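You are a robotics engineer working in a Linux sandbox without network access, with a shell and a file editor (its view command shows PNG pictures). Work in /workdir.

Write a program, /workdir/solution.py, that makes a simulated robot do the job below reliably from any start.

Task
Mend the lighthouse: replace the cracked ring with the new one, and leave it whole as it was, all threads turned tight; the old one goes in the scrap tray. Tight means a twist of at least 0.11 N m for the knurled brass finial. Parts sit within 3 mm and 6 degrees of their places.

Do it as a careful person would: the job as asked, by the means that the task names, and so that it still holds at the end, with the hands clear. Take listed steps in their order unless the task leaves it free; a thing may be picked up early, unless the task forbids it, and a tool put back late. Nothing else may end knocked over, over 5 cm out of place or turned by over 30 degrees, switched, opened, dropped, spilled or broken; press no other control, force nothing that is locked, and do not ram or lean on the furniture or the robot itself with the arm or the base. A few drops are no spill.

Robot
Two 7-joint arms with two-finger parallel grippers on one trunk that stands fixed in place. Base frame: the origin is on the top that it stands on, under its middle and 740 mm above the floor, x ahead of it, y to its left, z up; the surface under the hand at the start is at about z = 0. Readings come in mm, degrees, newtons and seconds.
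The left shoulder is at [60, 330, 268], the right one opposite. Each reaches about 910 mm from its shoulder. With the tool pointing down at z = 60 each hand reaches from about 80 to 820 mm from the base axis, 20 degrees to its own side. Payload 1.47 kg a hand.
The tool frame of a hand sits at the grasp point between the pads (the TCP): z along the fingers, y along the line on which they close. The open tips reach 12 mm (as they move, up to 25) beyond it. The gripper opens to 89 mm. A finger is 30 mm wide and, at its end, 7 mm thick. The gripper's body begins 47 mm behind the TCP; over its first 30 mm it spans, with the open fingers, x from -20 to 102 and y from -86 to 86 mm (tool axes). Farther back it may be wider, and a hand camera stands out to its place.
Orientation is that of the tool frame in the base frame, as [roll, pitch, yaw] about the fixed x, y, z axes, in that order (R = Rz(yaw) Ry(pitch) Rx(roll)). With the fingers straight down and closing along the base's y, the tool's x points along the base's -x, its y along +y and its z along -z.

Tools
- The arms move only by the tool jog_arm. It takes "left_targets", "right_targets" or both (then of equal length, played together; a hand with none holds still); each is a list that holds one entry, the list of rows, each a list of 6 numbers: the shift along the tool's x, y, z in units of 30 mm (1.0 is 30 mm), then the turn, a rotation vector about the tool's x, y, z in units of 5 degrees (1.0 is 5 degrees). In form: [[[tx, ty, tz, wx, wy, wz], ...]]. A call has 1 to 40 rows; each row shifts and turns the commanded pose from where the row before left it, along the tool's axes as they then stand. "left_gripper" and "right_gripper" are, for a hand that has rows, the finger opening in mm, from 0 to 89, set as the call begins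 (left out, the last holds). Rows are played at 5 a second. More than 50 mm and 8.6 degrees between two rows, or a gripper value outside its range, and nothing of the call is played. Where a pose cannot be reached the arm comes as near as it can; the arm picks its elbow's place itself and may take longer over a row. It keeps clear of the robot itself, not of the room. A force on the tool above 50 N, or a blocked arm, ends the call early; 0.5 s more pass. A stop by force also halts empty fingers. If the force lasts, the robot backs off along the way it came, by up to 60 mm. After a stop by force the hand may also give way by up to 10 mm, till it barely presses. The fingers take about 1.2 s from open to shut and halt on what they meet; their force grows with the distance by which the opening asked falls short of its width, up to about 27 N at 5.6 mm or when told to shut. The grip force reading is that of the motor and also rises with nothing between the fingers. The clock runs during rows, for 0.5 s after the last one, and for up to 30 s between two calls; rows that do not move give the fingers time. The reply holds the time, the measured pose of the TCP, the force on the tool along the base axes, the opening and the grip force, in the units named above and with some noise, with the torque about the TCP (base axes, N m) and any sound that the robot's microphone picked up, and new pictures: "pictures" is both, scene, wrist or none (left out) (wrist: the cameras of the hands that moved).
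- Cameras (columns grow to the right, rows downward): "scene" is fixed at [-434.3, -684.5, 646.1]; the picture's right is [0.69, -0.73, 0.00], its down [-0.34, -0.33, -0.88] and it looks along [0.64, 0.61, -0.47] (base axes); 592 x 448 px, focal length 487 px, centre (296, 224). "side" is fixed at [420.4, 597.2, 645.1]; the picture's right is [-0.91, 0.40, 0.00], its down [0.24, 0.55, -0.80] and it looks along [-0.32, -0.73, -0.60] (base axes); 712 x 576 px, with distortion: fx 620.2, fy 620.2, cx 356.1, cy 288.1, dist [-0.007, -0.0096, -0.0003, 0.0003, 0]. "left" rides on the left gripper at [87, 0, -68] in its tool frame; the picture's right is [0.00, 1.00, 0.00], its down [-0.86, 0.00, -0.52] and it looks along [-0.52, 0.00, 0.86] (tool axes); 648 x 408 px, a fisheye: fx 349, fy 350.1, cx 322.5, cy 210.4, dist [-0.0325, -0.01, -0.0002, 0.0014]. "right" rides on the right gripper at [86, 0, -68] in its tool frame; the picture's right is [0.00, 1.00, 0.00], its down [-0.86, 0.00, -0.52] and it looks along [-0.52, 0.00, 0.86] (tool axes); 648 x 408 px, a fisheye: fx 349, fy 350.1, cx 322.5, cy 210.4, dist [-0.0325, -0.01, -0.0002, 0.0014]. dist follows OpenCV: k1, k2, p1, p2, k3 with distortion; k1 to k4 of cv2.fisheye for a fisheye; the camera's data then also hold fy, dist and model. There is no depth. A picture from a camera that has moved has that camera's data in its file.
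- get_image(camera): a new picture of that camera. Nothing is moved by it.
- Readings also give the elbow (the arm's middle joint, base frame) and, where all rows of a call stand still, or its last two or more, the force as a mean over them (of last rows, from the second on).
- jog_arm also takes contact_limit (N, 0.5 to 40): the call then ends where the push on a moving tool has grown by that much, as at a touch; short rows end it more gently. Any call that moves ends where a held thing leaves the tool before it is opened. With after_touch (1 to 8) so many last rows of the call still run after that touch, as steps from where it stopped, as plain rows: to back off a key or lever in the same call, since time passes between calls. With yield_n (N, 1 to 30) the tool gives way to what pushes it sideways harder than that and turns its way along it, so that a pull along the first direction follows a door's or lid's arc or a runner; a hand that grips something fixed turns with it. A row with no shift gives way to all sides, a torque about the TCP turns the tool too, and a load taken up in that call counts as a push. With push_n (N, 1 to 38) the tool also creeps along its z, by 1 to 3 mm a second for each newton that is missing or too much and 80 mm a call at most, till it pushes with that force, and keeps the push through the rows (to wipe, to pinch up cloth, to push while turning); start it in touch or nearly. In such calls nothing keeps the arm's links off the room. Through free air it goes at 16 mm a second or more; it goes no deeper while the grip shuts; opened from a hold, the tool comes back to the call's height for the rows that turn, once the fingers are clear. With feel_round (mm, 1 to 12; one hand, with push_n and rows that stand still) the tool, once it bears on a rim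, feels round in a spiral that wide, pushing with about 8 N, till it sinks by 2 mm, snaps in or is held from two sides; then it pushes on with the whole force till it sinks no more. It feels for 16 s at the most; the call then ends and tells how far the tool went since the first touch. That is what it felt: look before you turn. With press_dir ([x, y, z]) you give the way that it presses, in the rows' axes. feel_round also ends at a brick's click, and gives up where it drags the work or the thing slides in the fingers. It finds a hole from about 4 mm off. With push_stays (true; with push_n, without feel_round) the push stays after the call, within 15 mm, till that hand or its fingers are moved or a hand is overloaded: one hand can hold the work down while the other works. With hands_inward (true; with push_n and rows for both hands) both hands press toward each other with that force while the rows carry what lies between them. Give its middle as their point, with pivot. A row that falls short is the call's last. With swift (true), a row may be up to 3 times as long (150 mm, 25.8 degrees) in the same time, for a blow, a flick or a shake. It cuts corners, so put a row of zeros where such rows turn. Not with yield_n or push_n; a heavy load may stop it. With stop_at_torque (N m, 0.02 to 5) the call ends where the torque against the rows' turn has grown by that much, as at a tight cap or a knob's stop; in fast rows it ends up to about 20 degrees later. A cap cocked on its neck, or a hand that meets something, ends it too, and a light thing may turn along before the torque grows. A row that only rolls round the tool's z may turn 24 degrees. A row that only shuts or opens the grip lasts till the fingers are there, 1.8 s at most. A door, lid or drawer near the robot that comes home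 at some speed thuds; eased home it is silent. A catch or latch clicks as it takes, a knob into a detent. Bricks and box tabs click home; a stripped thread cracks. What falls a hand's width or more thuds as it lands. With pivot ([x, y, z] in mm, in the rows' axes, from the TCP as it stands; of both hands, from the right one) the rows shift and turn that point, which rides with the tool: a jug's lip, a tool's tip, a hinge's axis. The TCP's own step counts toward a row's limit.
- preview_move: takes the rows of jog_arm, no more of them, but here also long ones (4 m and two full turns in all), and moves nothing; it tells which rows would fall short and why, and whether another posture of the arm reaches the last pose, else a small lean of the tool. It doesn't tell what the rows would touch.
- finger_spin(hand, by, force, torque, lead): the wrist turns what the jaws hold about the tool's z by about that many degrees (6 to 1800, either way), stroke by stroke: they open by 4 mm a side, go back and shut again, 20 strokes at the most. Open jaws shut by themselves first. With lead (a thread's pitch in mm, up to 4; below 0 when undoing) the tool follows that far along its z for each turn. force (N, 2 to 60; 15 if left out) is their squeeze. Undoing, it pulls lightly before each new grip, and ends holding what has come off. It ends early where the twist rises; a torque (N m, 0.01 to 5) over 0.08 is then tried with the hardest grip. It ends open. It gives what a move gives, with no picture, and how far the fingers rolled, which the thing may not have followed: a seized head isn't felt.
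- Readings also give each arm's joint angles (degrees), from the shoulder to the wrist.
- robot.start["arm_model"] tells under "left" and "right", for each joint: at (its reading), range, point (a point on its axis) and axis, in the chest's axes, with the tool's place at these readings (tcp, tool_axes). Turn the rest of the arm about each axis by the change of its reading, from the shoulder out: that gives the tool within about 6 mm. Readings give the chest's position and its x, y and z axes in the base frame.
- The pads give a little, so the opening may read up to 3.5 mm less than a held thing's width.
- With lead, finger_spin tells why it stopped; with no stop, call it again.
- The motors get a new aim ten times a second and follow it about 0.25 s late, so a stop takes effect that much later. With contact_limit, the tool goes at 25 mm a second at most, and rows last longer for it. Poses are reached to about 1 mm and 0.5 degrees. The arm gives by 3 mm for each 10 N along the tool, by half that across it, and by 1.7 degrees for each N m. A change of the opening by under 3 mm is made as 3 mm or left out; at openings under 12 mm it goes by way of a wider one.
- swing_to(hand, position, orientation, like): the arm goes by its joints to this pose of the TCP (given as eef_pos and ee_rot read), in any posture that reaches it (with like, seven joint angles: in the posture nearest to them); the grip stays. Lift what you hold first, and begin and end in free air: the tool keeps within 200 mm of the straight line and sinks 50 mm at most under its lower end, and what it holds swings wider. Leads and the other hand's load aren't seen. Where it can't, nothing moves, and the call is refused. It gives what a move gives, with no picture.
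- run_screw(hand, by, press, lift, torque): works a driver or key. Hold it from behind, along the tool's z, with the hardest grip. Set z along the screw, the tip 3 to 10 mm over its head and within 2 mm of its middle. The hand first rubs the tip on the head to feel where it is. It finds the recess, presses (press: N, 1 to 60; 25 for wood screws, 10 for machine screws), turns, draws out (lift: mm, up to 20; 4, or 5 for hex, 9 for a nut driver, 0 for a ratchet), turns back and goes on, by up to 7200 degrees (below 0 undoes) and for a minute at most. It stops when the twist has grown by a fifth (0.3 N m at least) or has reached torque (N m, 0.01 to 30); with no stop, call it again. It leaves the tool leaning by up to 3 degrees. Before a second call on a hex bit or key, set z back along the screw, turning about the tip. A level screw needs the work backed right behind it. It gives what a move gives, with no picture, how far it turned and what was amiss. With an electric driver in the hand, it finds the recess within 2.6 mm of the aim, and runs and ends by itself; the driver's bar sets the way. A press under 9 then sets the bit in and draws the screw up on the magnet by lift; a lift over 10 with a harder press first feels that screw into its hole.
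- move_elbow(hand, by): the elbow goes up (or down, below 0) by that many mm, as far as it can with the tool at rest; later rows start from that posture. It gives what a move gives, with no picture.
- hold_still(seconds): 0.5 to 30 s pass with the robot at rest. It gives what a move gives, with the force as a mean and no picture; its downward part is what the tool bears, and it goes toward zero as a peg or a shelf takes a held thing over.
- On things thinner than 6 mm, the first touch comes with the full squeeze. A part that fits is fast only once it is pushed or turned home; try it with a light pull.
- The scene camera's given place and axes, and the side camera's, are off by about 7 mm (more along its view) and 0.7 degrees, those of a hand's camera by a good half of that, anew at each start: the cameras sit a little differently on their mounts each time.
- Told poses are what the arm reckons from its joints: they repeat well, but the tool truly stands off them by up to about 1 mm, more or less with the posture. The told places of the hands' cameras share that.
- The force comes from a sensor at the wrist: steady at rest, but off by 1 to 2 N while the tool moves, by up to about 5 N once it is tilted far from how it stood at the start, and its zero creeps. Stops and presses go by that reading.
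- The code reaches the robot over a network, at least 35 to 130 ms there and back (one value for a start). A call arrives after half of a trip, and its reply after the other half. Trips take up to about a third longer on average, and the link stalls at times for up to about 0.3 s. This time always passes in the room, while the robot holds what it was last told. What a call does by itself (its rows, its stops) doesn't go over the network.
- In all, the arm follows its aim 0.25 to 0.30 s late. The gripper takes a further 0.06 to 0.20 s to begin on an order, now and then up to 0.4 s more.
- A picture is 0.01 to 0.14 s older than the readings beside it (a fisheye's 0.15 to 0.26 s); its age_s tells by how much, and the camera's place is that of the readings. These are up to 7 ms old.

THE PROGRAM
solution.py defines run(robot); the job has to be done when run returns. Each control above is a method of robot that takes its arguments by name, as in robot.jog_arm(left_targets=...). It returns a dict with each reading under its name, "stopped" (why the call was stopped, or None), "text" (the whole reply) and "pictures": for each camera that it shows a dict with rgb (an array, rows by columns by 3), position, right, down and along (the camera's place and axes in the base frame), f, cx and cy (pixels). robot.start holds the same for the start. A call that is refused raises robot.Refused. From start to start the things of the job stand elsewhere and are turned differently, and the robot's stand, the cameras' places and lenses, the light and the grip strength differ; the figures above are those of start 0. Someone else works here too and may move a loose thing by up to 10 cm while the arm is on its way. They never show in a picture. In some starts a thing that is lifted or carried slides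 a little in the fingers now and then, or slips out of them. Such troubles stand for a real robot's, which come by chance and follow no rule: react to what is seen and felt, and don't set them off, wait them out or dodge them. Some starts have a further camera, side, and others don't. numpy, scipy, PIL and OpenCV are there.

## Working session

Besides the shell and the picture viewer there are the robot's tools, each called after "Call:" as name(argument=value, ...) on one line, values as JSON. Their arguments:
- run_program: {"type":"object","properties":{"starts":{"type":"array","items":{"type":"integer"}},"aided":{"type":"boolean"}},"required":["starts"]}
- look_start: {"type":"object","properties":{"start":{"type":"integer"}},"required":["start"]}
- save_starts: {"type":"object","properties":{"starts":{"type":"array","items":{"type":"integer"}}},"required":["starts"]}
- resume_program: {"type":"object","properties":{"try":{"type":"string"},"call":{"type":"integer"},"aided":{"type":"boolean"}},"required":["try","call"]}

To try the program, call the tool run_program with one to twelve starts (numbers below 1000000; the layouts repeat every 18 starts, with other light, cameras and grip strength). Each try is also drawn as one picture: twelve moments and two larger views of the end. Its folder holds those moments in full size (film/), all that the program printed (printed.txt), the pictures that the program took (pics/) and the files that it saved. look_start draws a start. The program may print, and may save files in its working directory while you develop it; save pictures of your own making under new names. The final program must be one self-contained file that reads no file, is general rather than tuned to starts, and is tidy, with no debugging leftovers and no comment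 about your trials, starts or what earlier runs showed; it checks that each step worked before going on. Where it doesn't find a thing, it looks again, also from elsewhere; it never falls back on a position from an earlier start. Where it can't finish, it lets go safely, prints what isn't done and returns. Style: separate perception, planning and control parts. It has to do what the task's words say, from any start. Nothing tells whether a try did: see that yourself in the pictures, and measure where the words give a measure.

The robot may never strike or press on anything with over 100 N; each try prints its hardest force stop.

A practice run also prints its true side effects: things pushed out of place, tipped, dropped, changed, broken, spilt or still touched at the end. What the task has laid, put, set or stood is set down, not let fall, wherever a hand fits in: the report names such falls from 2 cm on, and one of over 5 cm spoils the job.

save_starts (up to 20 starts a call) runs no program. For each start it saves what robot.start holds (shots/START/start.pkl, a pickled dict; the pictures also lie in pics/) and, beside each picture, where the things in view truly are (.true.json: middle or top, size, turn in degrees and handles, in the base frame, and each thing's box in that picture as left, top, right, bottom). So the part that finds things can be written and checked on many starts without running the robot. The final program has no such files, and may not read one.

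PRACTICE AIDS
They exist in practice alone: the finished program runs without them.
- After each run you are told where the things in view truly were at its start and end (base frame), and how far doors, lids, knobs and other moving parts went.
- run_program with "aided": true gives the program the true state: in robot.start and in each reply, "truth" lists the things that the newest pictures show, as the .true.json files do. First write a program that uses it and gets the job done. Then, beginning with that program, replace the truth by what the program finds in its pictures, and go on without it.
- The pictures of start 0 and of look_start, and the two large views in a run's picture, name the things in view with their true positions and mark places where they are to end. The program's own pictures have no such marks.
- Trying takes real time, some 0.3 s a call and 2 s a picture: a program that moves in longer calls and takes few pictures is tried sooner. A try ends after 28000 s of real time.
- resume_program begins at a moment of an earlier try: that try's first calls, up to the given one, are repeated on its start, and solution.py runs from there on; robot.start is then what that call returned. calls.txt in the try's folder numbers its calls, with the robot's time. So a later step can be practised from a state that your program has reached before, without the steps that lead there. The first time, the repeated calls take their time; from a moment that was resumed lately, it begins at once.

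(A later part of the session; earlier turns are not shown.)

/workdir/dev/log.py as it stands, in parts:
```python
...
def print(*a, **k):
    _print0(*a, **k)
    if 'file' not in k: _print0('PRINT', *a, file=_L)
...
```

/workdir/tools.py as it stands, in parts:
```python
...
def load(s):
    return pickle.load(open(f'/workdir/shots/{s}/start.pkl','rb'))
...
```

```bash
cd /workdir && cat src/c_see.py
```

```text
# ======================================================================================
# Perception
# ======================================================================================

CLIPPING = (246, 253)         # pixel values from which a channel may be and surely is overexposed


class Camera:
    """A hand's camera: its lens, and its place on the tool as corrected by calibration."""

    def __init__(self, picture, origin, frame):
        self.focal = np.array([picture['f'], picture.get('fy', picture['f'])])
        self.centre = np.array([picture['cx'], picture['cy']])
        self.dist = np.array(picture.get('dist', np.zeros(4)))
        self.told_place = (np.array(picture['position']) - origin) @ frame
        self.told_axes = np.array([picture[k] for k in ('right', 'down', 'along')]) @ frame
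        self.correct(np.zeros(8))
        self.calibrated = False
        self.tint = None      # of the table, in this camera's pictures

    def correct(self, error):
        """Shift along and turn about the camera's axes, then the whole tool's lean off its readings."""
        self.place = self.told_place + error[:3] @ self.told_axes
        self.axes = Rotation.from_rotvec(error[3:6], degrees=True).as_matrix() @ self.told_axes
        self.lean = Rotation.from_rotvec([*error[6:8], 0], degrees=True).as_matrix()

    def project(self, points):
        """Pixels of points that are given in the tool frame."""
        q = (points - self.place) @ self.axes.T
        off = np.maximum(np.linalg.norm(q[..., :2], axis=-1, keepdims=True), 1e-9)
        angle = np.minimum(np.arctan2(off, q[..., 2:]), 1.45)
        bent = angle * np.polyval(np.r_[self.dist[3::-1], 1], angle ** 2)
        return self.centre + self.focal * q[..., :2] * bent / off


def ramp(x, low, high):
    return np.clip((x - low) / (high - low), 0, 1)


def sample(image, uv):
    """Values of an image at pixel places of any shape; zero outside it."""
    flat = np.nan_to_num(uv, nan=-9).astype(np.float32).reshape(-1, uv.shape[-2], 2)
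    values = cv2.remap(image, flat, None, cv2.INTER_LINEAR)
    return values.reshape(uv.shape[:-1] + image.shape[2:])


def tint_of(rgb):
    return np.log(rgb) - np.log(rgb).mean(-1, keepdims=True)


def commonest(rgb, weight):
    """The colour round which most of the weight of these colours gathers."""
    traits = np.column_stack([np.log(rgb).mean(1) / 0.15, tint_of(rgb) / 0.025])
    seeds = traits[np.argsort(-weight)[:len(traits) // 2][::max(1, len(traits) // 60)]]
    for _ in range(3):
        votes = weight * np.exp(-0.5 * ((seeds[:, None] - traits) ** 2).sum(-1)) + 1e-30
        seeds = votes @ traits / votes.sum(1, keepdims=True)
    best = votes[np.argmax(votes.sum(1))]
    return np.exp(best @ np.log(rgb) / best.sum())


def unclipped(rgb, white):
    """Colours with each overexposed channel raised till it stands as high over this white as any other."""
    raised = white * (rgb / white).max(-1, keepdims=True)
    return rgb + ramp(np.float32(rgb), *CLIPPING) * (raised - rgb)


class View:
    """A picture taken from a known pose of the tool. Colours are relative to the table's."""

    def __init__(self, rgb, camera, origin, frame, opening):
        self.rgb, self.camera, self.origin, self.told_frame = rgb, camera, origin, frame
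        self.clear = self._past_fingers(opening)
        white = self._table_colour()
        self._relative = unclipped(rgb, white) / white
        self._masks = {}

    @property
    def frame(self):
        return self.camera.lean @ self.told_frame

    @property
    def position(self):
        return self.origin + self.frame @ self.camera.place

    def project(self, points):
        return self.camera.project((points - self.origin) @ self.frame)

    def hide(self, shape, origin, frame):
        """Leave out the part of the picture that this thing covers."""
        hull = cv2.convexHull(np.int32(self.project(origin + shape.body() @ frame.T)))
        cv2.fillConvexPoly(self.clear, hull, 0)
        cv2.polylines(self.clear, [hull], True, 0, 7)

    def _past_fingers(self, opening):
        """One where the picture shows the room, zero on the fingers and the lens's rim."""
        rows, columns = np.indices(self.rgb.shape[:2])
        cx, cy = self.camera.centre
        clear = np.float32(np.hypot(columns - cx, rows - cy) < 0.98 * self.camera.focal[0])
        for piece in finger_pieces(opening):
            cv2.fillConvexPoly(clear, cv2.convexHull(np.int32(self.camera.project(piece))), 0)
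        return clear

    def _table_colour(self):
        """The commonest colour in the table's plane, in front of the robot and under a hand at work."""
        x, y = np.meshgrid(np.arange(-40, 620, 8.0), np.arange(-620, 620, 8.0))
        points = np.stack([x, y, 0 * x], -1)
        in_front = np.exp(-((x - 210) / 170) ** 2 - (y / 260) ** 2)
        below = np.exp(-((x - self.origin[0]) ** 2 + (y - self.origin[1]) ** 2) / 120 ** 2)
        likely = in_front + ramp(self.origin[2], 260, 200) * below
        uv = self.project(points)
        seen = sample(self.clear, uv) > 0.99
        if seen.sum() < 50:
            return np.float32(np.median(self.rgb.reshape(-1, 3), 0))
        rgb = np.maximum(sample(self.rgb, uv)[seen], 1.0)
        weight = (likely * unit(self.position - points)[..., 2] ** 2)[seen] * (rgb.mean(1) > 60)
        if self.camera.tint is None:
            as_bright = np.exp(-(np.log(rgb / commonest(rgb, weight)).mean(1) / 0.25) ** 2)
            self.camera.tint = tint_of(commonest(rgb, weight * as_bright * (rgb.max(1) < CLIPPING[0])))
        rgb = unclipped(rgb, np.exp(self.camera.tint))
        as_tinted = np.exp(-((tint_of(rgb) - self.camera.tint) ** 2).sum(1) / 0.05 ** 2)
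        return np.float32(commonest(rgb, weight * as_tinted))

    def colours(self, blur=0.6):
        return cv2.GaussianBlur(self._relative, (0, 0), blur)

    def edges_of(self, shape):
        """The image in which this shape's edges are sharpest."""
        colours = self.colours()
        return colours - colours.mean(2, keepdims=True) if shape.framed else colours

    def mask(self, colour):
        """How much each pixel looks like this colour, from 0 to 1."""
        if colour not in self._masks:
            r, g, b = cv2.split(np.log(self.colours(0.8) + 0.04))
            warm, cool, level = r - g, b - g, (r + g + b) / 3
            rule = {
                'red': lambda: ramp(warm, 0.17, 0.37) * ramp(cool / np.maximum(warm, 0.1), -0.9, -0.5),
                'yellow': lambda: ramp(-cool, 0.17, 0.37) * ramp(warm + cool, 0.15, -0.05)
                * ramp(warm, -0.2, -0.1),
                'green': lambda: ramp(-warm, 0.12, 0.26) * ramp(cool, 0.22, 0.1),
                'blue': lambda: ramp(cool - warm, 0.28, 0.5) * ramp(cool, 0.08, 0.18),
                'dark': lambda: ramp(level, -0.5, -0.9) * ramp(np.hypot(warm, cool - 0.1), 0.36, 0.26),
                'grey': lambda: ramp(level, 0.0, -0.18) * ramp(cool - warm, 0.08, 0.18)
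                * ramp(cool - warm, 0.6, 0.45) * ramp(cool, 0.02, 0.07),
            }[colour]
            self._masks[colour] = (rule() * self.clear).astype(np.float32)
        return self._masks[colour]

    def table(self):
        """One on the bare table: smooth patches that have its colour."""
        if 'table' not in self._masks:
            log = np.log(self.colours(1.5) + 0.04)
            level = log.mean(2)
            tint = np.linalg.norm(log - level[..., None], axis=2)
            steep = np.hypot(cv2.Sobel(log, -1, 1, 0), cv2.Sobel(log, -1, 0, 1)).max(2) / 8
            plain = (steep < 0.014) & (tint < 0.08) & (abs(level) < 0.45) & (self.clear > 0)
            plain = cv2.morphologyEx(np.uint8(plain), cv2.MORPH_OPEN, np.ones((5, 5), np.uint8))
            count, patch = cv2.connectedComponents(plain, connectivity=4)
            size = np.bincount(patch.ravel(), minlength=count)
            typical = np.bincount(patch.ravel(), ((tint < 0.03) & (abs(level) < 0.2)).ravel(), count)
            good = (size > 2500) & (typical > 0.3 * size)
            good[0] = False
            self._masks['table'] = cv2.dilate(np.float32(good[patch]), np.ones((3, 3), np.uint8))
        return self._masks['table']


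@dataclass
class Trace:
    """Points of a thing's outline in its own frame, and where a picture shows them."""
    view: View
    points: np.ndarray
    normals: np.ndarray       # outward, in the picture
    found: np.ndarray = None

    def offsets(self, origin, frame):
        uv = self.view.project(origin + self.points @ frame.T)
        return np.sum((uv - self.found) * self.normals, 1)


def closed_curve(view, points, origin, frame):
    uv = view.project(origin + points @ frame.T)
    normals = unit(np.roll(uv, -1, 0) - np.roll(uv, 1, 0))[:, ::-1] * [1, -1]
    return points, normals * np.sign(np.sum((uv - uv.mean(0)) * normals))


def silhouette(view, body, origin, frame, count=72):
    """Evenly spaced points on the silhouette of a convex body, given by its corner points."""
    rays = origin + body @ frame.T - view.position
    rays = rays @ frame_along(unit(rays.mean(0)))
    flat = rays[:, :2] / rays[:, 2:]
    hull = cv2.convexHull(np.float32(flat * 1000), returnPoints=False).ravel()
    hull = np.r_[hull, hull[0]]
    along = np.r_[0, np.cumsum(np.linalg.norm(np.diff(flat[hull], axis=0), axis=1))]
    steps = np.linspace(0, along[-1], count, endpoint=False)
    points = np.column_stack([np.interp(steps, along, body[hull, k]) for k in range(3)])
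    return closed_curve(view, points, origin, frame)


def outline(view, shape, origin, frame, marks=False):
    """The silhouette of a round thing, and with marks the circles on its top, where in view."""
    curves = [silhouette(view, shape.body(), origin, frame)]
    if marks and unit(view.position - origin - shape.height * frame[:, 2]) @ frame[:, 2] > 0.5:
        curves += [closed_curve(view, circle(r, z, 24 if r < 5 else 36), origin, frame)
                   for r, z in shape.marks]
    points, normals = (np.vstack(part) for part in zip(*curves))
    uv = view.project(origin + points @ frame.T)
    seen = sample(view.clear, uv[:, None] + normals[:, None] * [[-3], [3]]).min(1) > 0.99
    return Trace(view, points[seen], normals[seen])


def snap(trace, image, origin, frame, reach):
    """Find the strongest edge across each point: a fall in a mask, any step in colours."""
    if not len(trace.points):
        return replace(trace, found=np.zeros((0, 2)))
    uv = trace.view.project(origin + trace.points @ frame.T)
    steps = np.arange(-reach - 1.25, reach + 1.26, 0.25)
    line = sample(image, uv[:, None] + trace.normals[:, None] * steps[:, None])
    fall = line[:, :-8] - line[:, 8:]
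    fall, least = (fall, 0.15) if image.ndim == 2 else (np.linalg.norm(fall, axis=2), 0.04)
    peak, rows = np.argmax(fall, 1), np.arange(len(uv))
    good = (peak > 0) & (peak < fall.shape[1] - 1) & (fall[rows, peak] > least)
    near = np.clip(fall - 0.8 * fall[rows, peak][:, None], 0, None) * (
        abs(np.arange(fall.shape[1]) - peak[:, None]) <= 5) + 1e-9
    shift = near @ steps[4:-4] / near.sum(1)
    return Trace(trace.view, trace.points[good], trace.normals[good],
                 (uv + trace.normals * shift[:, None])[good])


def contrast(trace, colour, origins, frame, depth):
    """For each origin: how well the colour lies inside the outline and not outside it."""
    if len(trace.points) < 12:
        return np.zeros(len(origins))
    mask = cv2.GaussianBlur(trace.view.mask(colour), (0, 0), depth / 2.5)
    uv = trace.view.project(origins[:, None] + trace.points @ frame.T)
    step = sample(mask, uv - depth * trace.normals) - sample(mask, uv + depth * trace.normals)
    return np.clip(step, -0.2, 1).sum(1) / max(len(trace.points), 40)


def refine(views, shape, pose_of, guess, slack, marks=True):
    """Fit the numbers from which pose_of makes (origin, frame) to the outline in the views.

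    slack tells how far each number may well lie from the guess.
    """
    x = np.array(guess, float)
    for reach, fine in ((5, False), (2.5, True), (1.5, True)):
        pose = pose_of(x)
        traces = [snap(outline(v, shape, *pose, marks=fine and marks),
                       v.edges_of(shape) if fine else v.mask(shape.colour), *pose, reach) for v in views]

        def misfit(y):
            pose = pose_of(y)
            return np.concatenate([t.offsets(*pose) for t in traces] + [(y - guess) / slack])

        x = least_squares(misfit, x, loss='cauchy', f_scale=0.7 if fine else 1.5, max_nfev=25).x
    return x


def agreement(view, shape, origin, frame):
    """How well a thing at this pose explains the picture, from 0 to 1."""
    trace = outline(view, shape, origin, frame)
    return float(contrast(trace, shape.colour, origin[None], frame, 3.0)[0])


def cover(view, shape, place):
    """The share of an upright thing's picture that has its colour."""
    inside = np.zeros(view.clear.shape, np.float32)
    cv2.fillConvexPoly(inside, cv2.convexHull(np.int32(view.project(place + shape.body()))), 1)
    return float(np.sum(inside * view.mask(shape.colour)) / max(np.sum(inside * view.clear), 200))


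def square(reach, step):
    line = np.arange(-reach, reach + step / 2, step)
    x, y = np.meshgrid(line, line)
    return np.column_stack([x.ravel(), y.ravel(), 0 * x.ravel()])


@dataclass(frozen=True)
class Sighting:
    place: np.ndarray         # middle of the underside; under the middle of a fallen part
    score: float
    yaw: float = 0.0          # of an oblong thing, or that toward which a fallen part leans
    lean: float = 0.0


def fit_resting(views, shape, near, reach=16.0, lean=0.0, yaws=None):
    """Find a thing that rests at a known height and lean, within reach of where it is expected."""
    if yaws is None:
        yaws = range(0, 180, 8) if any(shape.flats) else range(0, 360, 15) if lean % 180 else [0]
    shifts = square(reach, max(2.0, reach / 12))
    coarse = []
    for yaw in yaws:
        origin, frame = shape.resting(near, lean, yaw)
        score = sum(contrast(outline(view, shape, origin, frame), shape.colour, origin + shifts, frame, 4.0)
                    for view in views)
        coarse.append((score.max(), *(near + shifts[np.argmax(score)])[:2], yaw))

    def pose_of(x):
        return shape.resting(at(x, near[2]), lean, x[2])

    x = refine(views, shape, pose_of, max(coarse)[1:], np.array([10, 10, 10 if len(yaws) > 1 else 0.01]))
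    return Sighting(at(x, near[2]), np.mean([agreement(view, shape, *pose_of(x)) for view in views]), x[2], lean)


def fit_any_rest(views, shape, near, reach, rests):
    """Find a thing and the one of these leans at which it rests; in doubt it is upright."""
    return max((fit_resting(views, shape, near, reach, lean) for lean in rests),
               key=lambda seen: seen.score - 0.04 * bool(seen.lean))


def fit_on_rod(view, shape, foot, lowest):
    """Find how high a part sits on the rod."""
    level = np.eye(3)
    origins = np.array([at(foot, z) for z in np.arange(lowest - 4, ROD_TOP + 2, 1.0)])
    score = [contrast(outline(view, shape, origin, level), shape.colour, origin[None], level, 3.0)[0]
             for origin in origins]
    place = refine([view], shape, lambda x: (x, level), origins[np.argmax(score)], np.array([0.1, 0.1, 5]))
    return Sighting(place, agreement(view, shape, place, level))


PLAN_STEP = 4.0
PLAN = np.stack(np.meshgrid(np.arange(-100, 760, PLAN_STEP), np.arange(-800, 800, PLAN_STEP), 0.0,
                            indexing='ij'), -1)[:, :, 0]


def from_above(view, image, z=0.0):
    """An image of this view, laid out as a plan of the level z."""
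    return sample(image, view.project(PLAN + z * UP))


def band_mean(plan, inner, outer):
    """Mean of a plan between two radii round each of its points."""
    n = int(outer / PLAN_STEP)
    radius = PLAN_STEP * np.hypot(*np.mgrid[-n:n + 1, -n:n + 1])
    band = np.float32((radius >= inner) & (radius <= outer))
    return cv2.filter2D(plan, -1, band / band.sum(), borderType=cv2.BORDER_CONSTANT)


def search(view, shape, rests, count=3):
    """Likely places of a thing on the table: its colour and outline, with bare table round it."""
    r = shape.radius
    colour = from_above(view, view.mask(shape.colour), shape.height / 2)
    inside = band_mean(colour, shape.bare, max(0.7 * r, 1.2 * shape.bare))
    alone = 1 - band_mean(colour, r + 22, r + 40)
    on_table = ramp(band_mean(from_above(view, view.table()), r + 15, r + 70), 0.1, 0.4)
    promise = inside * alone * on_table
    sightings = []
    while len(sightings) < count and promise.max() > 0.15:
        cell = np.unravel_index(np.argmax(promise), promise.shape)
        seen = fit_any_rest([view], shape, PLAN[cell], max(12, r / 2), rests)
        shown = 0.7 if shape.framed and seen.lean else 1.0      # lying, it turns its trim to the camera
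        sightings.append(replace(seen, score=seen.score / shown * on_table[cell]))
        promise[np.linalg.norm(PLAN - PLAN[cell], axis=2) < r + 20] = 0
    return sorted(sightings, key=lambda seen: -seen.score)


def window_votes(view, place):
    """For each whole degree of a quarter turn: how well a ring's windows fit there."""
    angle, z = np.meshgrid(np.arange(360.0), WINDOW_HEIGHTS)
    radius = np.interp(z, *np.transpose(RING.shape.profile)[::-1]) + 0.7
    points = place + heading(angle) * radius[..., None] + z[..., None] * UP
    uv = view.project(points)
    facing = np.sum(unit(heading(angle) + 0.13 * UP) * unit(view.position - points), -1)
    weight = (ramp(facing, 0.25, 0.5) * (sample(view.clear, uv) > 0.99)).mean(0)
    colours = np.log(sample(view.colours(), uv) + 0.04)
    red, level = (colours[..., 0] - colours[..., 1]).mean(0), colours.mean(2).min(0)

    def mean(values, first, last):
        return np.mean([np.roll(values, -k) for k in range(first, last + 1)], 0)

    inside = mean(red, -9, 9)
    gain = np.minimum(mean(red, -17, -11), mean(red, 11, 17)) - inside
    glazed = 0.25 + 0.75 * ramp(mean(level, -4, 4), -0.5, -1.1)
    return (np.clip(gain, 0, None) * glazed * mean(weight, -12, 12)).reshape(4, 90).sum(0)


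def window_yaw(votes):
    """The yaw that the votes favour, or None where they are too weak."""
    peak = int(np.argmax(votes))
    if votes[peak] < 0.04:
        return None
    off = wrap(np.arange(90) - peak, 90)
    weight = np.clip(votes - 0.5 * votes[peak], 0, None) * (abs(off) < 12)
    return float(peak + weight @ off / weight.sum())


class TableMap:
    """Where bare table has been seen."""

    def __init__(self):
        self.bare = np.zeros(PLAN.shape[:2], np.float32)

    def add(self, view):
        steep = unit(view.position - PLAN)[..., 2] > 0.6
        self.bare = np.maximum(self.bare, from_above(view, view.table()) * steep)

    def room(self, known):
        """A plan of the distance to the nearest large unknown area, below zero in one; known lists (place, radius)."""
        unknown = self.bare < 0.5
        for place, radius in known:
            unknown &= np.linalg.norm(PLAN[..., :2] - place[:2], axis=2) > radius
        unknown = cv2.morphologyEx(np.uint8(unknown), cv2.MORPH_OPEN, np.ones((7, 7), np.uint8))
        outside, inside = (cv2.distanceTransform(area, cv2.DIST_L2, 3) for area in (1 - unknown, unknown))
        return (outside - inside) * PLAN_STEP


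def read_plan(plan, points):
    cells = np.int32(np.round((points[..., :2] - PLAN[0, 0, :2]) / PLAN_STEP))
    cells = np.clip(cells, 0, np.array(plan.shape) - 1)
    return plan[cells[..., 0], cells[..., 1]]


def retrace(view, shape, place):
    """The edges that a picture shows close to the silhouette of an upright thing."""
    return snap(outline(view, shape, place, np.eye(3)), view.edges_of(shape), place, np.eye(3), 2)


def calibrate(views, near, stack):
    """Correct a camera's mount from its views of the lighthouse; returns the rod's foot.

    stack lists the parts on the rod that help, being nearer to the camera than the rock.
    """
    camera, level = views[0].camera, np.eye(3)
    things = [(SEA, 0)] + [(kind.shape, kind.seat) for kind in stack]
    traces = []
    for view in views:
        foot = fit_resting([view], SEA, near, reach=30).place
        for shape, z in things:
            start = fit_resting([view], shape, at(foot, z), reach=10).place
            place = refine([view], shape, lambda x: (x, level), start, np.array([10, 10, 10.0]))
            if agreement(view, shape, place, level) > 0.3:
                traces.append((retrace(view, shape, place), z))
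    if sum(z == 0 for _, z in traces) < 3:
        raise Trouble('the rock shows in too few pictures to calibrate the camera')
    x = expected = np.r_[np.zeros(8), near[:2]]
    slack = np.array([2.2, 2.2, 5, 0.3, 0.3, 0.3, 0.1, 0.1, 50, 50])

    def misfit(y):
        camera.correct(y[:8])
        offsets = np.concatenate([trace.offsets(at(y[8:], z), level) for trace, z in traces])
        return np.r_[offsets / (1 + (offsets / 0.6) ** 2) ** 0.25, (y - expected) / slack]

    for _ in range(3):
        x = least_squares(misfit, x).x
        scatter = np.median(abs(misfit(x)))
        traces = [(retrace(view, shape, at(x[8:], z)), z) for view in views for shape, z in things]
    if scatter > 0.55:
        camera.correct(np.zeros(8))
        raise Trouble('the pictures of the rock disagree')
    camera.calibrated = True
    return at(x[8:], 0)


def fit_held(view, last):
    """The hold that a picture of the held part shows, and the agreement there."""
    shape = last.kind.shape
    sight = unit((last.offset - shape.height / 2 * UP - view.camera.place) * [1, 0, 1])
    ways = np.array([np.cross([0, 1, 0], sight), [0, 1, 0], sight])

    def hold_of(x):
        return replace(last, offset=last.offset + x[:3] @ ways, tilt=last.tilt + x[3])

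    def pose_of(x):
        return hold_of(x).pose(view.origin, view.frame)

    shifts = square(12, 1.0)[:, [0, 2, 1]]
    coarse = []
    for lean in (0, -8, 8, -16, 16):
        origin, frame = pose_of(np.array([0, 0, 0, lean]))
        score = contrast(outline(view, shape, origin, frame), shape.colour,
                         origin + shifts @ ways @ view.frame.T, frame, 4.0)
        score -= 0.004 * (abs(shifts[:, 0]) + abs(lean)) + 10 / shape.radius ** 2 * abs(shifts[:, 2]) \
            + 0.3 * ramp((shifts @ ways)[:, 2], -1.5, -6)
        coarse.append((score.max(), *shifts[np.argmax(score)], lean))
    x = refine([view], shape, pose_of, max(coarse)[1:], np.array([3, 1, (shape.radius / 22) ** 3, 3]))
    return hold_of(x), agreement(view, shape, *pose_of(x))


def fit_slid(view, last):
    """As fit_held, for a part whose sheen blurs its outline: only its slide along its own axis is read."""
    shape = last.kind.shape

    def hold_of(x):
        return replace(last, offset=last.offset - x[0] * hand_frame(0, last.tilt)[2])

    def pose_of(x):
        return hold_of(x).pose(view.origin, view.frame)

    slide = max(np.arange(-2, 10.1, 0.5), key=lambda s: agreement(view, shape, *pose_of([s])) - 0.02 * abs(s))
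    x = refine([view], shape, pose_of, [slide], 3.0)
    return hold_of(x), agreement(view, shape, *pose_of(x))


def shows_something(view, place, radius):
    """Whether any of the job's things shows on the table round this place."""
    points = np.stack([place + circle(r, 8) for r in np.arange(5, radius, 5)])
    uv = view.project(points)
    coloured = sum(view.mask(colour) for colour in ('red', 'yellow', 'green', 'blue', 'grey', 'dark'))
    return np.mean(sample(coloured * view.clear, uv) > 0.7) > 0.03
```

```bash
cd /workdir && ls runs | tail -50 && cat dev/log.py dev/inj.py && cat dev/un.py
```

```text
036_start173
036_start174
036_start175
037_start147
037_start166
037_start169
037_start176
038_start177
038_start178
038_start179
038_start180
038_start181
038_start182
038_start183
038_start184
038_start185
038_start186
038_start187
038_start188
039_start188
040_start120
040_start164
040_start185
040_start188
041_start164
042_start164
043_start189
043_start190
043_start191
043_start192
043_start193
043_start194
043_start195
043_start196
043_start197
043_start198
043_start199
043_start200
044_start201
044_start202
044_start203
044_start204
044_start205
044_start206
044_start207
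044_start208
044_start209
044_start210
044_start211
044_start212


# ---------------- dev logging ----------------
import pickle, sys, time, traceback
_L = open('log.txt', 'w', buffering=1); _S = {'n': 0, 'truth': {}, 'job': None}
np.set_printoptions(suppress=True, precision=1, linewidth=200)
_TN = {'red': ('new ring', 'cracked ring'), 'dark': ('railed gallery',), 'green': ('lighthouse roof',), 'blue': ('lighthouse rock',), 'grey': ('mayak scrap',)}
def _log(*a): print(*a, file=_L)
def _who(k=2): return '<'.join(f.name for f in traceback.extract_stack()[::-1][k:k + 4] if not f.name.startswith('_') and f.name not in ('attempt', 'do', 'run'))
def _true(shape, near):
    names = _TN.get(shape.colour) or (('lighthouse lantern',) if shape.framed else ('knurled brass finial',))
    out = []
    for n in names:
        t = _S['truth'].get(n)
        if t:
            p = np.array(t.get('centre', t.get('top')), float)
            p[2] = 0 if shape.colour in ('blue', 'grey') else p[2] - shape.height / 2
            out.append((np.linalg.norm(p - near), p, t))
    return min(out, key=lambda o: o[0])[1:] if out else (None, None)
class _Robot:
    def __init__(s, r): s._r = r; s.start = r.start; s.Refused = r.Refused; s.n = 0
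    def __getattr__(s, name):
        f = getattr(s._r, name)
        def call(**k):
            r = f(**k); s.n += 1
            if name == 'get_image':
                _S['truth'] = {t['name']: t for t in r.get('truth') or []}; _S['pic'] = r['pictures'][k['camera']]
            elif name == 'preview_move':
                if 'fall short' in r['text']: _log(s.n, '  preview no:', r['text'].replace('\n', ' ')[:150])
            elif name != 'hold_still' or 'look' not in _who():
                h = 'left' if 'left_targets' in k else 'right' if 'right_targets' in k else k.get('hand', _S.get('h')); _S['h'] = h
                extra = [l for l in r['text'].split('\n') if not l.startswith(('left', 'right', 'chest', 't:', 'truth'))]
                _log(s.n, r['t'], h[0], _who(), r[h + '_eef_pos'], r[h + '_ee_rot'], 'F', r[h + '_contact_force'], 'T', r[h + '_ft_torque'][2], 'op', r[h + '_opening'], r[h + '_finger_force'], 'J', np.int32(r[h + '_joint angles']).tolist(), 'E', np.int32(np.array(r[h + '_elbow'])[:2] - SHOULDERS[h][:2]).tolist(), (r['stopped'] or '')[:70], *[e[:110] for e in extra if 'sound' in e or 'thud' in e or 'hear' in e or 'micro' in e])
            return r
        return call
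_look0 = Arm.look
def _look(self):
    v = _look0(self); c = self.camera
    pic = dict(_S['pic']); pic['rgb'] = cv2.imencode('.png', v.rgb)[1]
    pickle.dump(dict(pic=pic, pose=(v.origin, v.told_frame), opening=self.opening, truth=list(_S['truth'].values()), tag=_who(), side=self.side, cam=(c.place, c.axes, c.lean, c.tint), part=self.part and self.part.name, hold=self.part and (self.hold.offset, self.hold.tilt)), open(f"shot_{_S['n']:03d}.pkl", 'wb'))
    _log('PIC', _S['n'], _who()); _S['n'] += 1
    return v
Arm.look = _look
_fu0, _fh0, _wy0 = fit_resting, fit_held, window_yaw
def fit_resting(view, shape, near, *a, **k):
    s = _fu0(view, shape, near, *a, **k)
    if 'calibrate' not in _who() and ('search' not in _who() or s.score > 0.5):
        p, t = _true(shape, s.place)
        _log('   fit', shape.colour, s.place, f'{s.score:.2f} moved {gap(s.place, near):.1f}' + (f' lean {s.lean} to {s.yaw:.0f}' if s.lean else ''), '' if p is None else f"err {s.place - p} tilt {t.get('tilt')} yaw {t.get('yaw')}")
    return s
def fit_held(view, last):
    h, s = _fh0(view, last); shape = last.kind.shape
    o = h.pose(view.origin, view.frame)[0]; p, t = _true(shape, o)
    _log('   held', shape.colour, h.offset, f'{h.tilt:.1f} score {s:.2f} change', h.offset - last.offset, '' if p is None else f"err {(o - p) @ view.frame} tilt {t.get('tilt')} yaw {t.get('yaw')}")
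    return h, s
_fs0 = fit_slid
def fit_slid(view, last):
    h, s = _fs0(view, last); shape = last.kind.shape
    o = h.pose(view.origin, view.frame)[0]; p, t = _true(shape, o)
    _log('   held', shape.colour, h.offset, f'{h.tilt:.1f} score {s:.2f} change', h.offset - last.offset, '' if p is None else f"err {(o - p) @ view.frame} tilt {t.get('tilt')} yaw {t.get('yaw')}")
    return h, s
def window_yaw(votes):
    y = _wy0(votes); _log('   windows', y, votes.max().round(3), votes[abs(wrap(np.arange(90) - np.argmax(votes), 90)) > 15].max().round(3)); return y
_fr0 = fit_on_rod
def fit_on_rod(view, shape, foot, lowest):
    s = _fr0(view, shape, foot, lowest); p, t = _true(shape, s.place)
    _log('   onrod', shape.colour, s.place, f'{s.score:.2f}', '' if p is None else f"err {s.place - p} tilt {t.get('tilt')} yaw {t.get('yaw')}")
    return s
_ch0 = Planner.choose
def _choose(self, options, most=np.inf):
    t = time.process_time(); o = _ch0(self, options, most)
    _log('   plan', _who(), len(options), f'{time.process_time() - t:.1f}s', o and [f'{v.arm.side[0]} {v.place[:2].round()} roll {v.goal.az - v.arm.bearing(v.place):.0f} tilt {v.goal.tilt:.0f} sw {v.sweep} c {v.cost:.1f}+{self.posture_cost(v, self.scene.room()):.1f}' for v in o[0]], o and o[1])
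    return o
Planner.choose = _choose
RESUME = None
_steps0 = Job.steps
class _P(pickle.Pickler):
    def persistent_id(s, o):
        if isinstance(o, _Robot): return 'robot'
        if isinstance(o, type) and globals().get(o.__name__) is o: return o.__name__
        if isinstance(o, (Kind, Shape)): return next((n for n in ('RING', 'GALLERY', 'LANTERN', 'ROOF', 'FINIAL', 'SEA', 'TRAY') if globals()[n] is o), None) or next(n + '.shape' for n in ('RING', 'GALLERY', 'LANTERN', 'ROOF', 'FINIAL') if globals()[n].shape is o)
        if isinstance(o, dict) and 'text' in o: return 'reply'
def _steps(self):
    first = 0
    if RESUME:
        u = pickle.Unpickler(open(f'/workdir/runs/{RESUME[0]}/state_{RESUME[1]:02d}.pkl', 'rb'))
        u.persistent_load = lambda k, r=self.arms[0].robot: r if k == "robot" else r.start if k == 'reply' else eval(k)
        self.__dict__.update(u.load()); self.planner = Planner(self.scene, self.arms, self.can_do); first = RESUME[1]
    for k, step in list(enumerate(_steps0(self)))[first:]:
        _log('STEP', k, step[0].__name__, *[getattr(a, 'name', a) for a in step[1:]], 'after call', self.arms[0].robot.n)
        _P(open(f'state_{k:02d}.pkl', 'wb')).dump({a: b for a, b in self.__dict__.items() if a not in ('planner', 'robot')})
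        yield step
Job.steps = _steps
_run0, _print0 = run, print
def print(*a, **k):
    _print0(*a, **k)
    if 'file' not in k: _print0('PRINT', *a, file=_L)
def run(robot):
    t = time.time(); r = _Robot(robot)
    if RESUME: r.start = dict(robot.hold_still(seconds=0.5), pictures={h: robot.get_image(camera=h)['pictures'][h] for h in SHOULDERS}, arm_model=pickle.load(open('/workdir/shots/0/start.pkl', 'rb'))['arm_model'])
    try: _run0(r)
    finally: print('calls', r.n, 'pics', _S['n'], 'real', round(time.time() - t))
RESUME = ('040_start164', 10)
_fs1 = fit_slid; _I = {'n': 0}
def fit_slid(view, last):
    h, s = _fs1(view, last)
    if 'aim' in _who() and _I['n'] == 0:
        _I['n'] = 1
        return replace(h, offset=h.offset + [-5.5, 0, 2.5]), 1.0
    if 'aim' in _who() and _I['n'] == 1 and abs(last.offset[0]) > 4: return last, 1.0
    return h, s
exec(open('/workdir/dev/q.py').read())
import json
_s0=load(8)
_c0={h:Camera(_s0['pictures'][h],np.array(_s0[h+'_eef_pos']),Rotation.from_euler('xyz',_s0[h+'_ee_rot'],degrees=True).as_matrix()) for h in('left','right')}
class Run:
    """pictures of an unaided run with reconstructed tool poses"""
    def __init__(s,run):
        s.D=f'/workdir/runs/{run}/pics/'; s.cams={}
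        s.ns=sorted((int(f.split('/')[-1][:3]),f.split('_')[-1][:-4]) for f in glob.glob(s.D+'*.png') if f.endswith(('left.png','right.png')))
        s.ns=[x for x in s.ns if x[0]>0]; s.side=dict(s.ns)
    def view(s,n,op=89):
        h=s.side[n]; j=json.load(open(s.D+f'{n:03d}_{h}.json')); j['rgb']=cv2.imread(s.D+f'{n:03d}_{h}.png')[:,:,::-1].copy()
        A=np.array([j[k] for k in('right','down','along')]); fr=Rotation.from_matrix(np.linalg.solve(A,_c0[h].told_axes)).as_matrix()
        o=np.array(j['position'])-fr@_c0[h].told_place
        if h not in s.cams: s.cams[h]=Camera(j,o,fr)
        return View(j['rgb'],s.cams[h],o,fr,op)
```

```bash
cd /workdir && cat lg.sh; W=230 ./lg.sh 040_start185 312 330; echo; cat runs/044_start211/printed.txt; ls runs/044_start211 runs/044_start211/film; grep -n "" runs/044_start211/calls.txt | sed -n '1,3p'
```

```text
#!/bin/bash
# compact log: lg.sh RUN [from] [to]
awk -v a=${2:-0} -v b=${3:-99999} '$1 ~ /^[0-9]+$/ {n=$1} n>=a && n<=b' /workdir/runs/$1/log.txt | sed -e 's/stopped in row \([0-9]*\) ([a-z ]*): the force on the tool changed.*/STOP\1/' -e 's/stopped in row \([0-9]*\) ([a-z ]*): /STOP\1 /' -e 's/ J \[[^]]*\]//' -e 's/\[-\?1[78][0-9.]*, \([-0-9.]*, [-0-9.]*\)\] F/[\1] F/' -e 's/, /,/g' -e 's/<\(fetch\|bring\)//g' | cut -c1-${W:-175}
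315 560.2 l go<travel [389.0,-18.3,132.0] [0.0,-46.5] F [0.0,0.2,0.0] T 0.0 op 38.7 0.1 E [69,-67] 
PIC 45 look<take
   fit yellow [389.3 -18.9   0. ] 0.95 moved 0.3 err [0.3 0.1 0. ] tilt 0 yaw -149.0
318 566.7 l feel<go_in [389.3,-18.6,27.0] [0.0,-46.5] F [-0.1,0.0,0.1] T 0.0 op 38.7 0.0 E [113,-104] 
PIC 46 look<take
   fit yellow [389.5 -19.1   0. ] 0.86 moved 0.3 err [ 0.5 -0.1  0. ] tilt 0 yaw -149.0
321 569.2 l go<trim [389.3,-18.7,27.9] [-0.1,-47.0] F [-0.2,-0.1,-0.2] T -0.01 op 38.7 0.0 E [112,-106] 
322 570.6 l set_fingers<shut_on<take [389.3,-18.7,27.9] [-0.1,-47.0] F [-0.3,0.2,-0.1] T -0.01 op 22.7 17.6 E [112,-106] 
323 572.0 l go<come_out [389.6,-18.4,132.1] [0.1,-47.0] F [-0.2,0.2,-0.2] T -0.02 op 20.5 0.0 E [71,-67] STOP5 the held thing left the tool; the comman
PRINT Trying again: the finial has left the fingers.
324 573.5 l set_fingers<back_off [389.4,-18.2,131.9] [0.1,-47.0] F [-0.2,-0.1,-0.2] T -0.01 op 35.5 0.0 E [71,-67] 
325 574.7 l go<come_out [390.2,-19.0,132.6] [0.2,-47.0] F [-0.1,-0.3,-0.1] T -0.01 op 35.5 0.1 E [71,-67] 
   plan best<lookout<find<recover 101 0.1s ['l [460. -19.] roll 0 tilt 0 sw 0.0 c 0.3+0.0'] 0
327 577.5 l go<travel [458.3,-18.4,345.2] [-0.1,-41.2] F [0.0,-0.1,0.1] T 0.0 op 88.3 0.0 E [80,-65] 
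PIC 47 look<find<recover
   fit yellow [ 110.7 -107.4    0. ] 0.55 moved 8.7 lean 90 to 346 err [-255.3  -58.4   29. ] tilt 180 yaw 72.0
   fit yellow [ 111.9 -113.3    0. ] 0.71 moved 2.7 lean 144 to 355 err [-254.1  -64.3   29. ] tilt 180 yaw 72.0
   plan best<lookout<find<recover 115 0.1s ['l [355.  42.] roll 0 tilt 0 sw 0.0 c 0.0+0.0'] 0

Trying again: the finial has left the fingers.
Trying again: the finial is nowhere to be seen.
Trying again: the finial is nowhere to be seen.
Trying again: the finial is nowhere to be seen.
Trying again: the finial is nowhere to be seen.
Trying again: the finial is nowhere to be seen.
Trying again: the finial is nowhere to be seen.
Trying again: the finial is nowhere to be seen.
Giving up: a step failed too often.
Not done: the finial is not on the lighthouse; the finial has not been tightened.
runs/044_start211:
calls.txt
film
film.png
pics
printed.txt
solution.py

runs/044_start211/film:
00_0s.png
01_39s.png
02_67s.png
03_111s.png
04_160s.png
05_203s.png
06_284s.png
07_353s.png
08_490s.png
09_678s.png
10_752s.png
11_866s.png
1:1 0.1 s preview_move
2:2 6.1 s jog_arm
3:3 7.0 s move_elbow
```

```bash
cd /workdir && python3 -c "
import json,glob
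for f in sorted(glob.glob('shots/0/*.true.json')+glob.glob('shots/0/pics/*.true.json'))[:2]:
    print(f); print(json.dumps(json.load(open(f)))[:3000])
"; cat runs/044_start204/printed.txt runs/044_start208/printed.txt
```

```text
shots/0/pics/000_left.true.json
{"time_s": 0.0, "things": [{"name": "new ring", "centre": [93.0, -13.0, 15.0], "size": [55.0, 55.0, 30.0], "yaw": -164.0, "tilt": 0, "foot_top_z": [0.0, 30.0], "box": [332, -100, 383, -57]}, {"name": "railed gallery", "centre": [140.0, -150.0, 92.0], "size": [58.0, 58.0, 20.0], "yaw": -90.0, "tilt": 0, "foot_top_z": [82.0, 102.0], "box": [192, -84, 259, -23]}, {"name": "lighthouse lantern", "centre": [140.0, -150.0, 103.0], "size": [35.0, 35.0, 28.0], "yaw": -90.0, "tilt": 0, "foot_top_z": [89.0, 117.0], "box": [222, -59, 243, -38]}, {"name": "lighthouse roof", "centre": [140.0, -150.0, 127.0], "size": [48.0, 48.0, 20.0], "yaw": -90.0, "tilt": 0, "foot_top_z": [117.0, 137.0], "box": [182, -87, 248, -31]}, {"name": "knurled brass finial", "centre": [140.0, -150.0, 148.0], "size": [23.0, 23.0, 22.0], "yaw": -90.0, "tilt": 0, "foot_top_z": [137.0, 159.0], "box": [188, -80, 226, -49]}, {"name": "cracked ring", "centre": [140.0, -150.0, 67.0], "size": [55.0, 55.0, 30.0], "yaw": -90.0, "tilt": 0, "foot_top_z": [52.0, 82.0], "box": [220, -64, 260, -24]}, {"name": "mayak scrap", "top": [106.0, 160.0, 4.0], "size": [124.0, 104.0], "yaw": -55.0}, {"name": "leaflet", "centre": [464.0, -373.0, 133.0], "size": [420.0, 193.0, 265.0], "yaw": -101.0, "tilt": 0, "foot_top_z": [0.0, 265.0], "box": [-30, 99, 260, 389]}, {"name": "lighthouse rock", "centre": [140.0, -150.0, 73.0], "size": [148.0, 148.0, 146.0], "yaw": -90.0, "tilt": 0, "foot_top_z": [0.0, 146.0], "box": [173, -96, 306, 22]}]}
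shots/0/pics/000_right.true.json
{"time_s": 0.0, "things": [{"name": "new ring", "centre": [93.0, -13.0, 15.0], "size": [55.0, 55.0, 30.0], "yaw": -164.0, "tilt": 0, "foot_top_z": [0.0, 30.0], "box": [578, -81, 653, 0]}, {"name": "railed gallery", "centre": [140.0, -150.0, 92.0], "size": [58.0, 58.0, 20.0], "yaw": -90.0, "tilt": 0, "foot_top_z": [82.0, 102.0], "box": [533, -107, 625, -9]}, {"name": "lighthouse lantern", "centre": [140.0, -150.0, 103.0], "size": [35.0, 35.0, 28.0], "yaw": -90.0, "tilt": 0, "foot_top_z": [89.0, 117.0], "box": [554, -88, 606, -30]}, {"name": "lighthouse roof", "centre": [140.0, -150.0, 127.0], "size": [48.0, 48.0, 20.0], "yaw": -90.0, "tilt": 0, "foot_top_z": [117.0, 137.0], "box": [557, -104, 643, -11]}, {"name": "knurled brass finial", "centre": [140.0, -150.0, 148.0], "size": [23.0, 23.0, 22.0], "yaw": -90.0, "tilt": 0, "foot_top_z": [137.0, 159.0], "box": [591, -86, 637, -34]}, {"name": "cracked ring", "centre": [140.0, -150.0, 67.0], "size": [55.0, 55.0, 30.0], "yaw": -90.0, "tilt": 0, "foot_top_z": [52.0, 82.0], "box": [528, -91, 589, -22]}, {"name": "mayak scrap", "top": [106.0, 160.0, 4.0], "size": [124.0, 104.0], "yaw": -55.0}, {"name": "leaflet", "centre": [464.0, -373.0, 133.0], "size": [420.0, 193.0, 265.0], "yaw": -101.0, "tilt": 0, "foot_top_z": [0.0, 265.0], "box": [85, 95, 571, 390]}, {"name": "lighthouse rock", "centre": [140.0, -150.0, 73.0], "size": [148.0, 148.0, 146.0], "yaw": -90.0, "tilt": 0, "foot_top_z": [0.0, 146.0], "box": [459, -126, 616, 32]}]}
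Trying again: the right arm was stopped on its way.
Trying again: the finial has left the fingers.
The finial bore a twist of 0.15 N m.
The lighthouse is mended.
Trying again: the hand touched something on its way down.
Trying again: the gallery is not where it was.
The finial bore a twist of 0.15 N m.
The lighthouse is mended.
```

```bash
cd /workdir && cp solution.py /tmp/solution_keep.py && cat > dev/e_slip.py <<'P'
import numpy as np
SQ = 20.2
def run(robot):
    S=[0.0]*6
    r=robot.jog_arm(left_targets=[[S,S]],left_gripper=SQ)
    print(r['t'],r['left_opening'],r['left_finger_force'])
    r=robot.jog_arm(left_targets=[[[0,0,-26.1/30,0,0,0]]*4+[S,S]])
    print(r['t'],r['left_eef_pos'],r['left_opening'],r['left_finger_force'],r['stopped'])
    print([l for l in r['text'].split('\n') if not l.startswith(('left','right','chest','truth'))])
    r=robot.hold_still(seconds=1)
    r=robot.get_image(camera='left')
    print([t for t in r.get('truth') or [] if 'finial' in t['name']])
P
cp dev/e_slip.py solution.py; sed -n '318,324p' runs/040_start185/calls.txt
```

```text
318 566.7 s jog_arm
319 567.8 s hold_still
320 567.9 s get_image
321 569.2 s jog_arm
322 570.6 s jog_arm
323 572.0 s jog_arm
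324 573.5 s jog_arm
```

Call:
resume_program(try="040_start185", call=321, aided=true)

```text
start 185: the program ran to its end; ended at 574 s after 4 calls; force stops 0; side effects: none; picture: runs/045_start185/film.png
truly, at the start (base frame, mm): new ring middle [246.0, 26.0, 15.0], turned 131.0 degrees; railed gallery middle [190.0, -100.0, 92.0], turned -90.0 degrees; lighthouse lantern middle [190.0, -100.0, 103.0], turned -90.0 degrees; lighthouse roof middle [190.0, -100.0, 127.0], turned -90.0 degrees; knurled brass finial middle [190.0, -100.0, 148.0], turned -90.0 degrees; cracked ring middle [190.0, -100.0, 67.0], turned -90.0 degrees; mayak scrap top [206.0, 245.0, 4.0], turned -118.0 degrees; leaflet middle [467.0, -394.0, 133.0], turned -90.0 degrees; lighthouse rock middle [190.0, -100.0, 73.0], turned -90.0 degrees; scrap tray middle [206.0, 245.0, 13.0], turned -118.0 degrees
truly, at the end (base frame, mm): new ring middle [189.0, -101.0, 67.0], turned 90.0 degrees; railed gallery middle [190.0, -101.0, 92.0], turned -90.0 degrees; lighthouse lantern middle [190.0, -101.0, 103.0], turned -90.0 degrees; lighthouse roof middle [191.0, -100.0, 127.0], turned -88.0 degrees; knurled brass finial middle [368.0, -51.0, -18.0], turned 75.0 degrees; cracked ring middle [206.0, 245.0, 19.0], turned -174.0 degrees; mayak scrap top [206.0, 245.0, 4.0], turned -118.0 degrees; lighthouse rock middle [190.0, -100.0, 73.0], turned -90.0 degrees; leaflet middle [467.0, -394.0, 133.0], turned -90.0 degrees; scrap tray middle [206.0, 245.0, 13.0], turned -118.0 degrees; glue bottle middle [595.0, 300.0, 60.0], turned -90.0 degrees
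570.6 22.7 18.1
572.0 [389.0, -18.8, 132.2] 20.5 0.0 stopped in row 5 (left hand): the held thing left the tool; the commanded pose is now the measured one
['t: 572.0', 'stopped in row 5 (left hand): the held thing left the tool; the commanded pose is now the measured one']
[{'name': 'knurled brass finial', 'centre': [368.0, -51.0, -18.0], 'size': [23.0, 23.0, 22.0], 'yaw': 75.0, 'tilt': 180, 'foot_top_z': [-29.0, -7.0]}]
```

```bash
cd /workdir && cmp /tmp/solution_keep.py dev/final_v2.py && echo "v2 kept" && sed -e 's/^SQ = .*/SQ = 21.9/' dev/e_slip.py > solution.py && head -3 solution.py
```

```text
v2 kept
import numpy as np
SQ = 21.9
def run(robot):
```

Call:
resume_program(try="040_start185", call=321, aided=true)

```text
start 185: the program ran to its end; ended at 574 s after 4 calls; force stops 0; side effects: mayak knob is still touched; picture: runs/046_start185/film.png
truly, at the start (base frame, mm): new ring middle [246.0, 26.0, 15.0], turned 131.0 degrees; railed gallery middle [190.0, -100.0, 92.0], turned -90.0 degrees; lighthouse lantern middle [190.0, -100.0, 103.0], turned -90.0 degrees; lighthouse roof middle [190.0, -100.0, 127.0], turned -90.0 degrees; knurled brass finial middle [190.0, -100.0, 148.0], turned -90.0 degrees; cracked ring middle [190.0, -100.0, 67.0], turned -90.0 degrees; mayak scrap top [206.0, 245.0, 4.0], turned -118.0 degrees; leaflet middle [467.0, -394.0, 133.0], turned -90.0 degrees; lighthouse rock middle [190.0, -100.0, 73.0], turned -90.0 degrees; scrap tray middle [206.0, 245.0, 13.0], turned -118.0 degrees
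truly, at the end (base frame, mm): new ring middle [189.0, -101.0, 67.0], turned 90.0 degrees; railed gallery middle [190.0, -101.0, 92.0], turned -90.0 degrees; lighthouse lantern middle [190.0, -101.0, 103.0], turned -90.0 degrees; lighthouse roof middle [191.0, -100.0, 127.0], turned -88.0 degrees; knurled brass finial middle [390.0, -19.0, 115.0], turned -149.0 degrees; cracked ring middle [206.0, 245.0, 19.0], turned -174.0 degrees; mayak scrap top [206.0, 245.0, 4.0], turned -118.0 degrees; lighthouse rock middle [190.0, -100.0, 73.0], turned -90.0 degrees; leaflet middle [467.0, -394.0, 133.0], turned -90.0 degrees; scrap tray middle [206.0, 245.0, 13.0], turned -118.0 degrees; glue bottle middle [595.0, 300.0, 60.0], turned -90.0 degrees
570.6 22.7 2.3
572.5 [389.3, -19.0, 132.1] 22.7 2.4 None
['t: 572.5']
[{'name': 'knurled brass finial', 'centre': [390.0, -19.0, 115.0], 'size': [23.0, 23.0, 22.0], 'yaw': -149.0, 'tilt': 0, 'foot_top_z': [104.0, 126.0]}]
```

```bash
cd /workdir && sed -e 's/^SQ = .*/SQ = 21.0/' dev/e_slip.py > solution.py && head -3 solution.py
```

```text
import numpy as np
SQ = 21.0
def run(robot):
```

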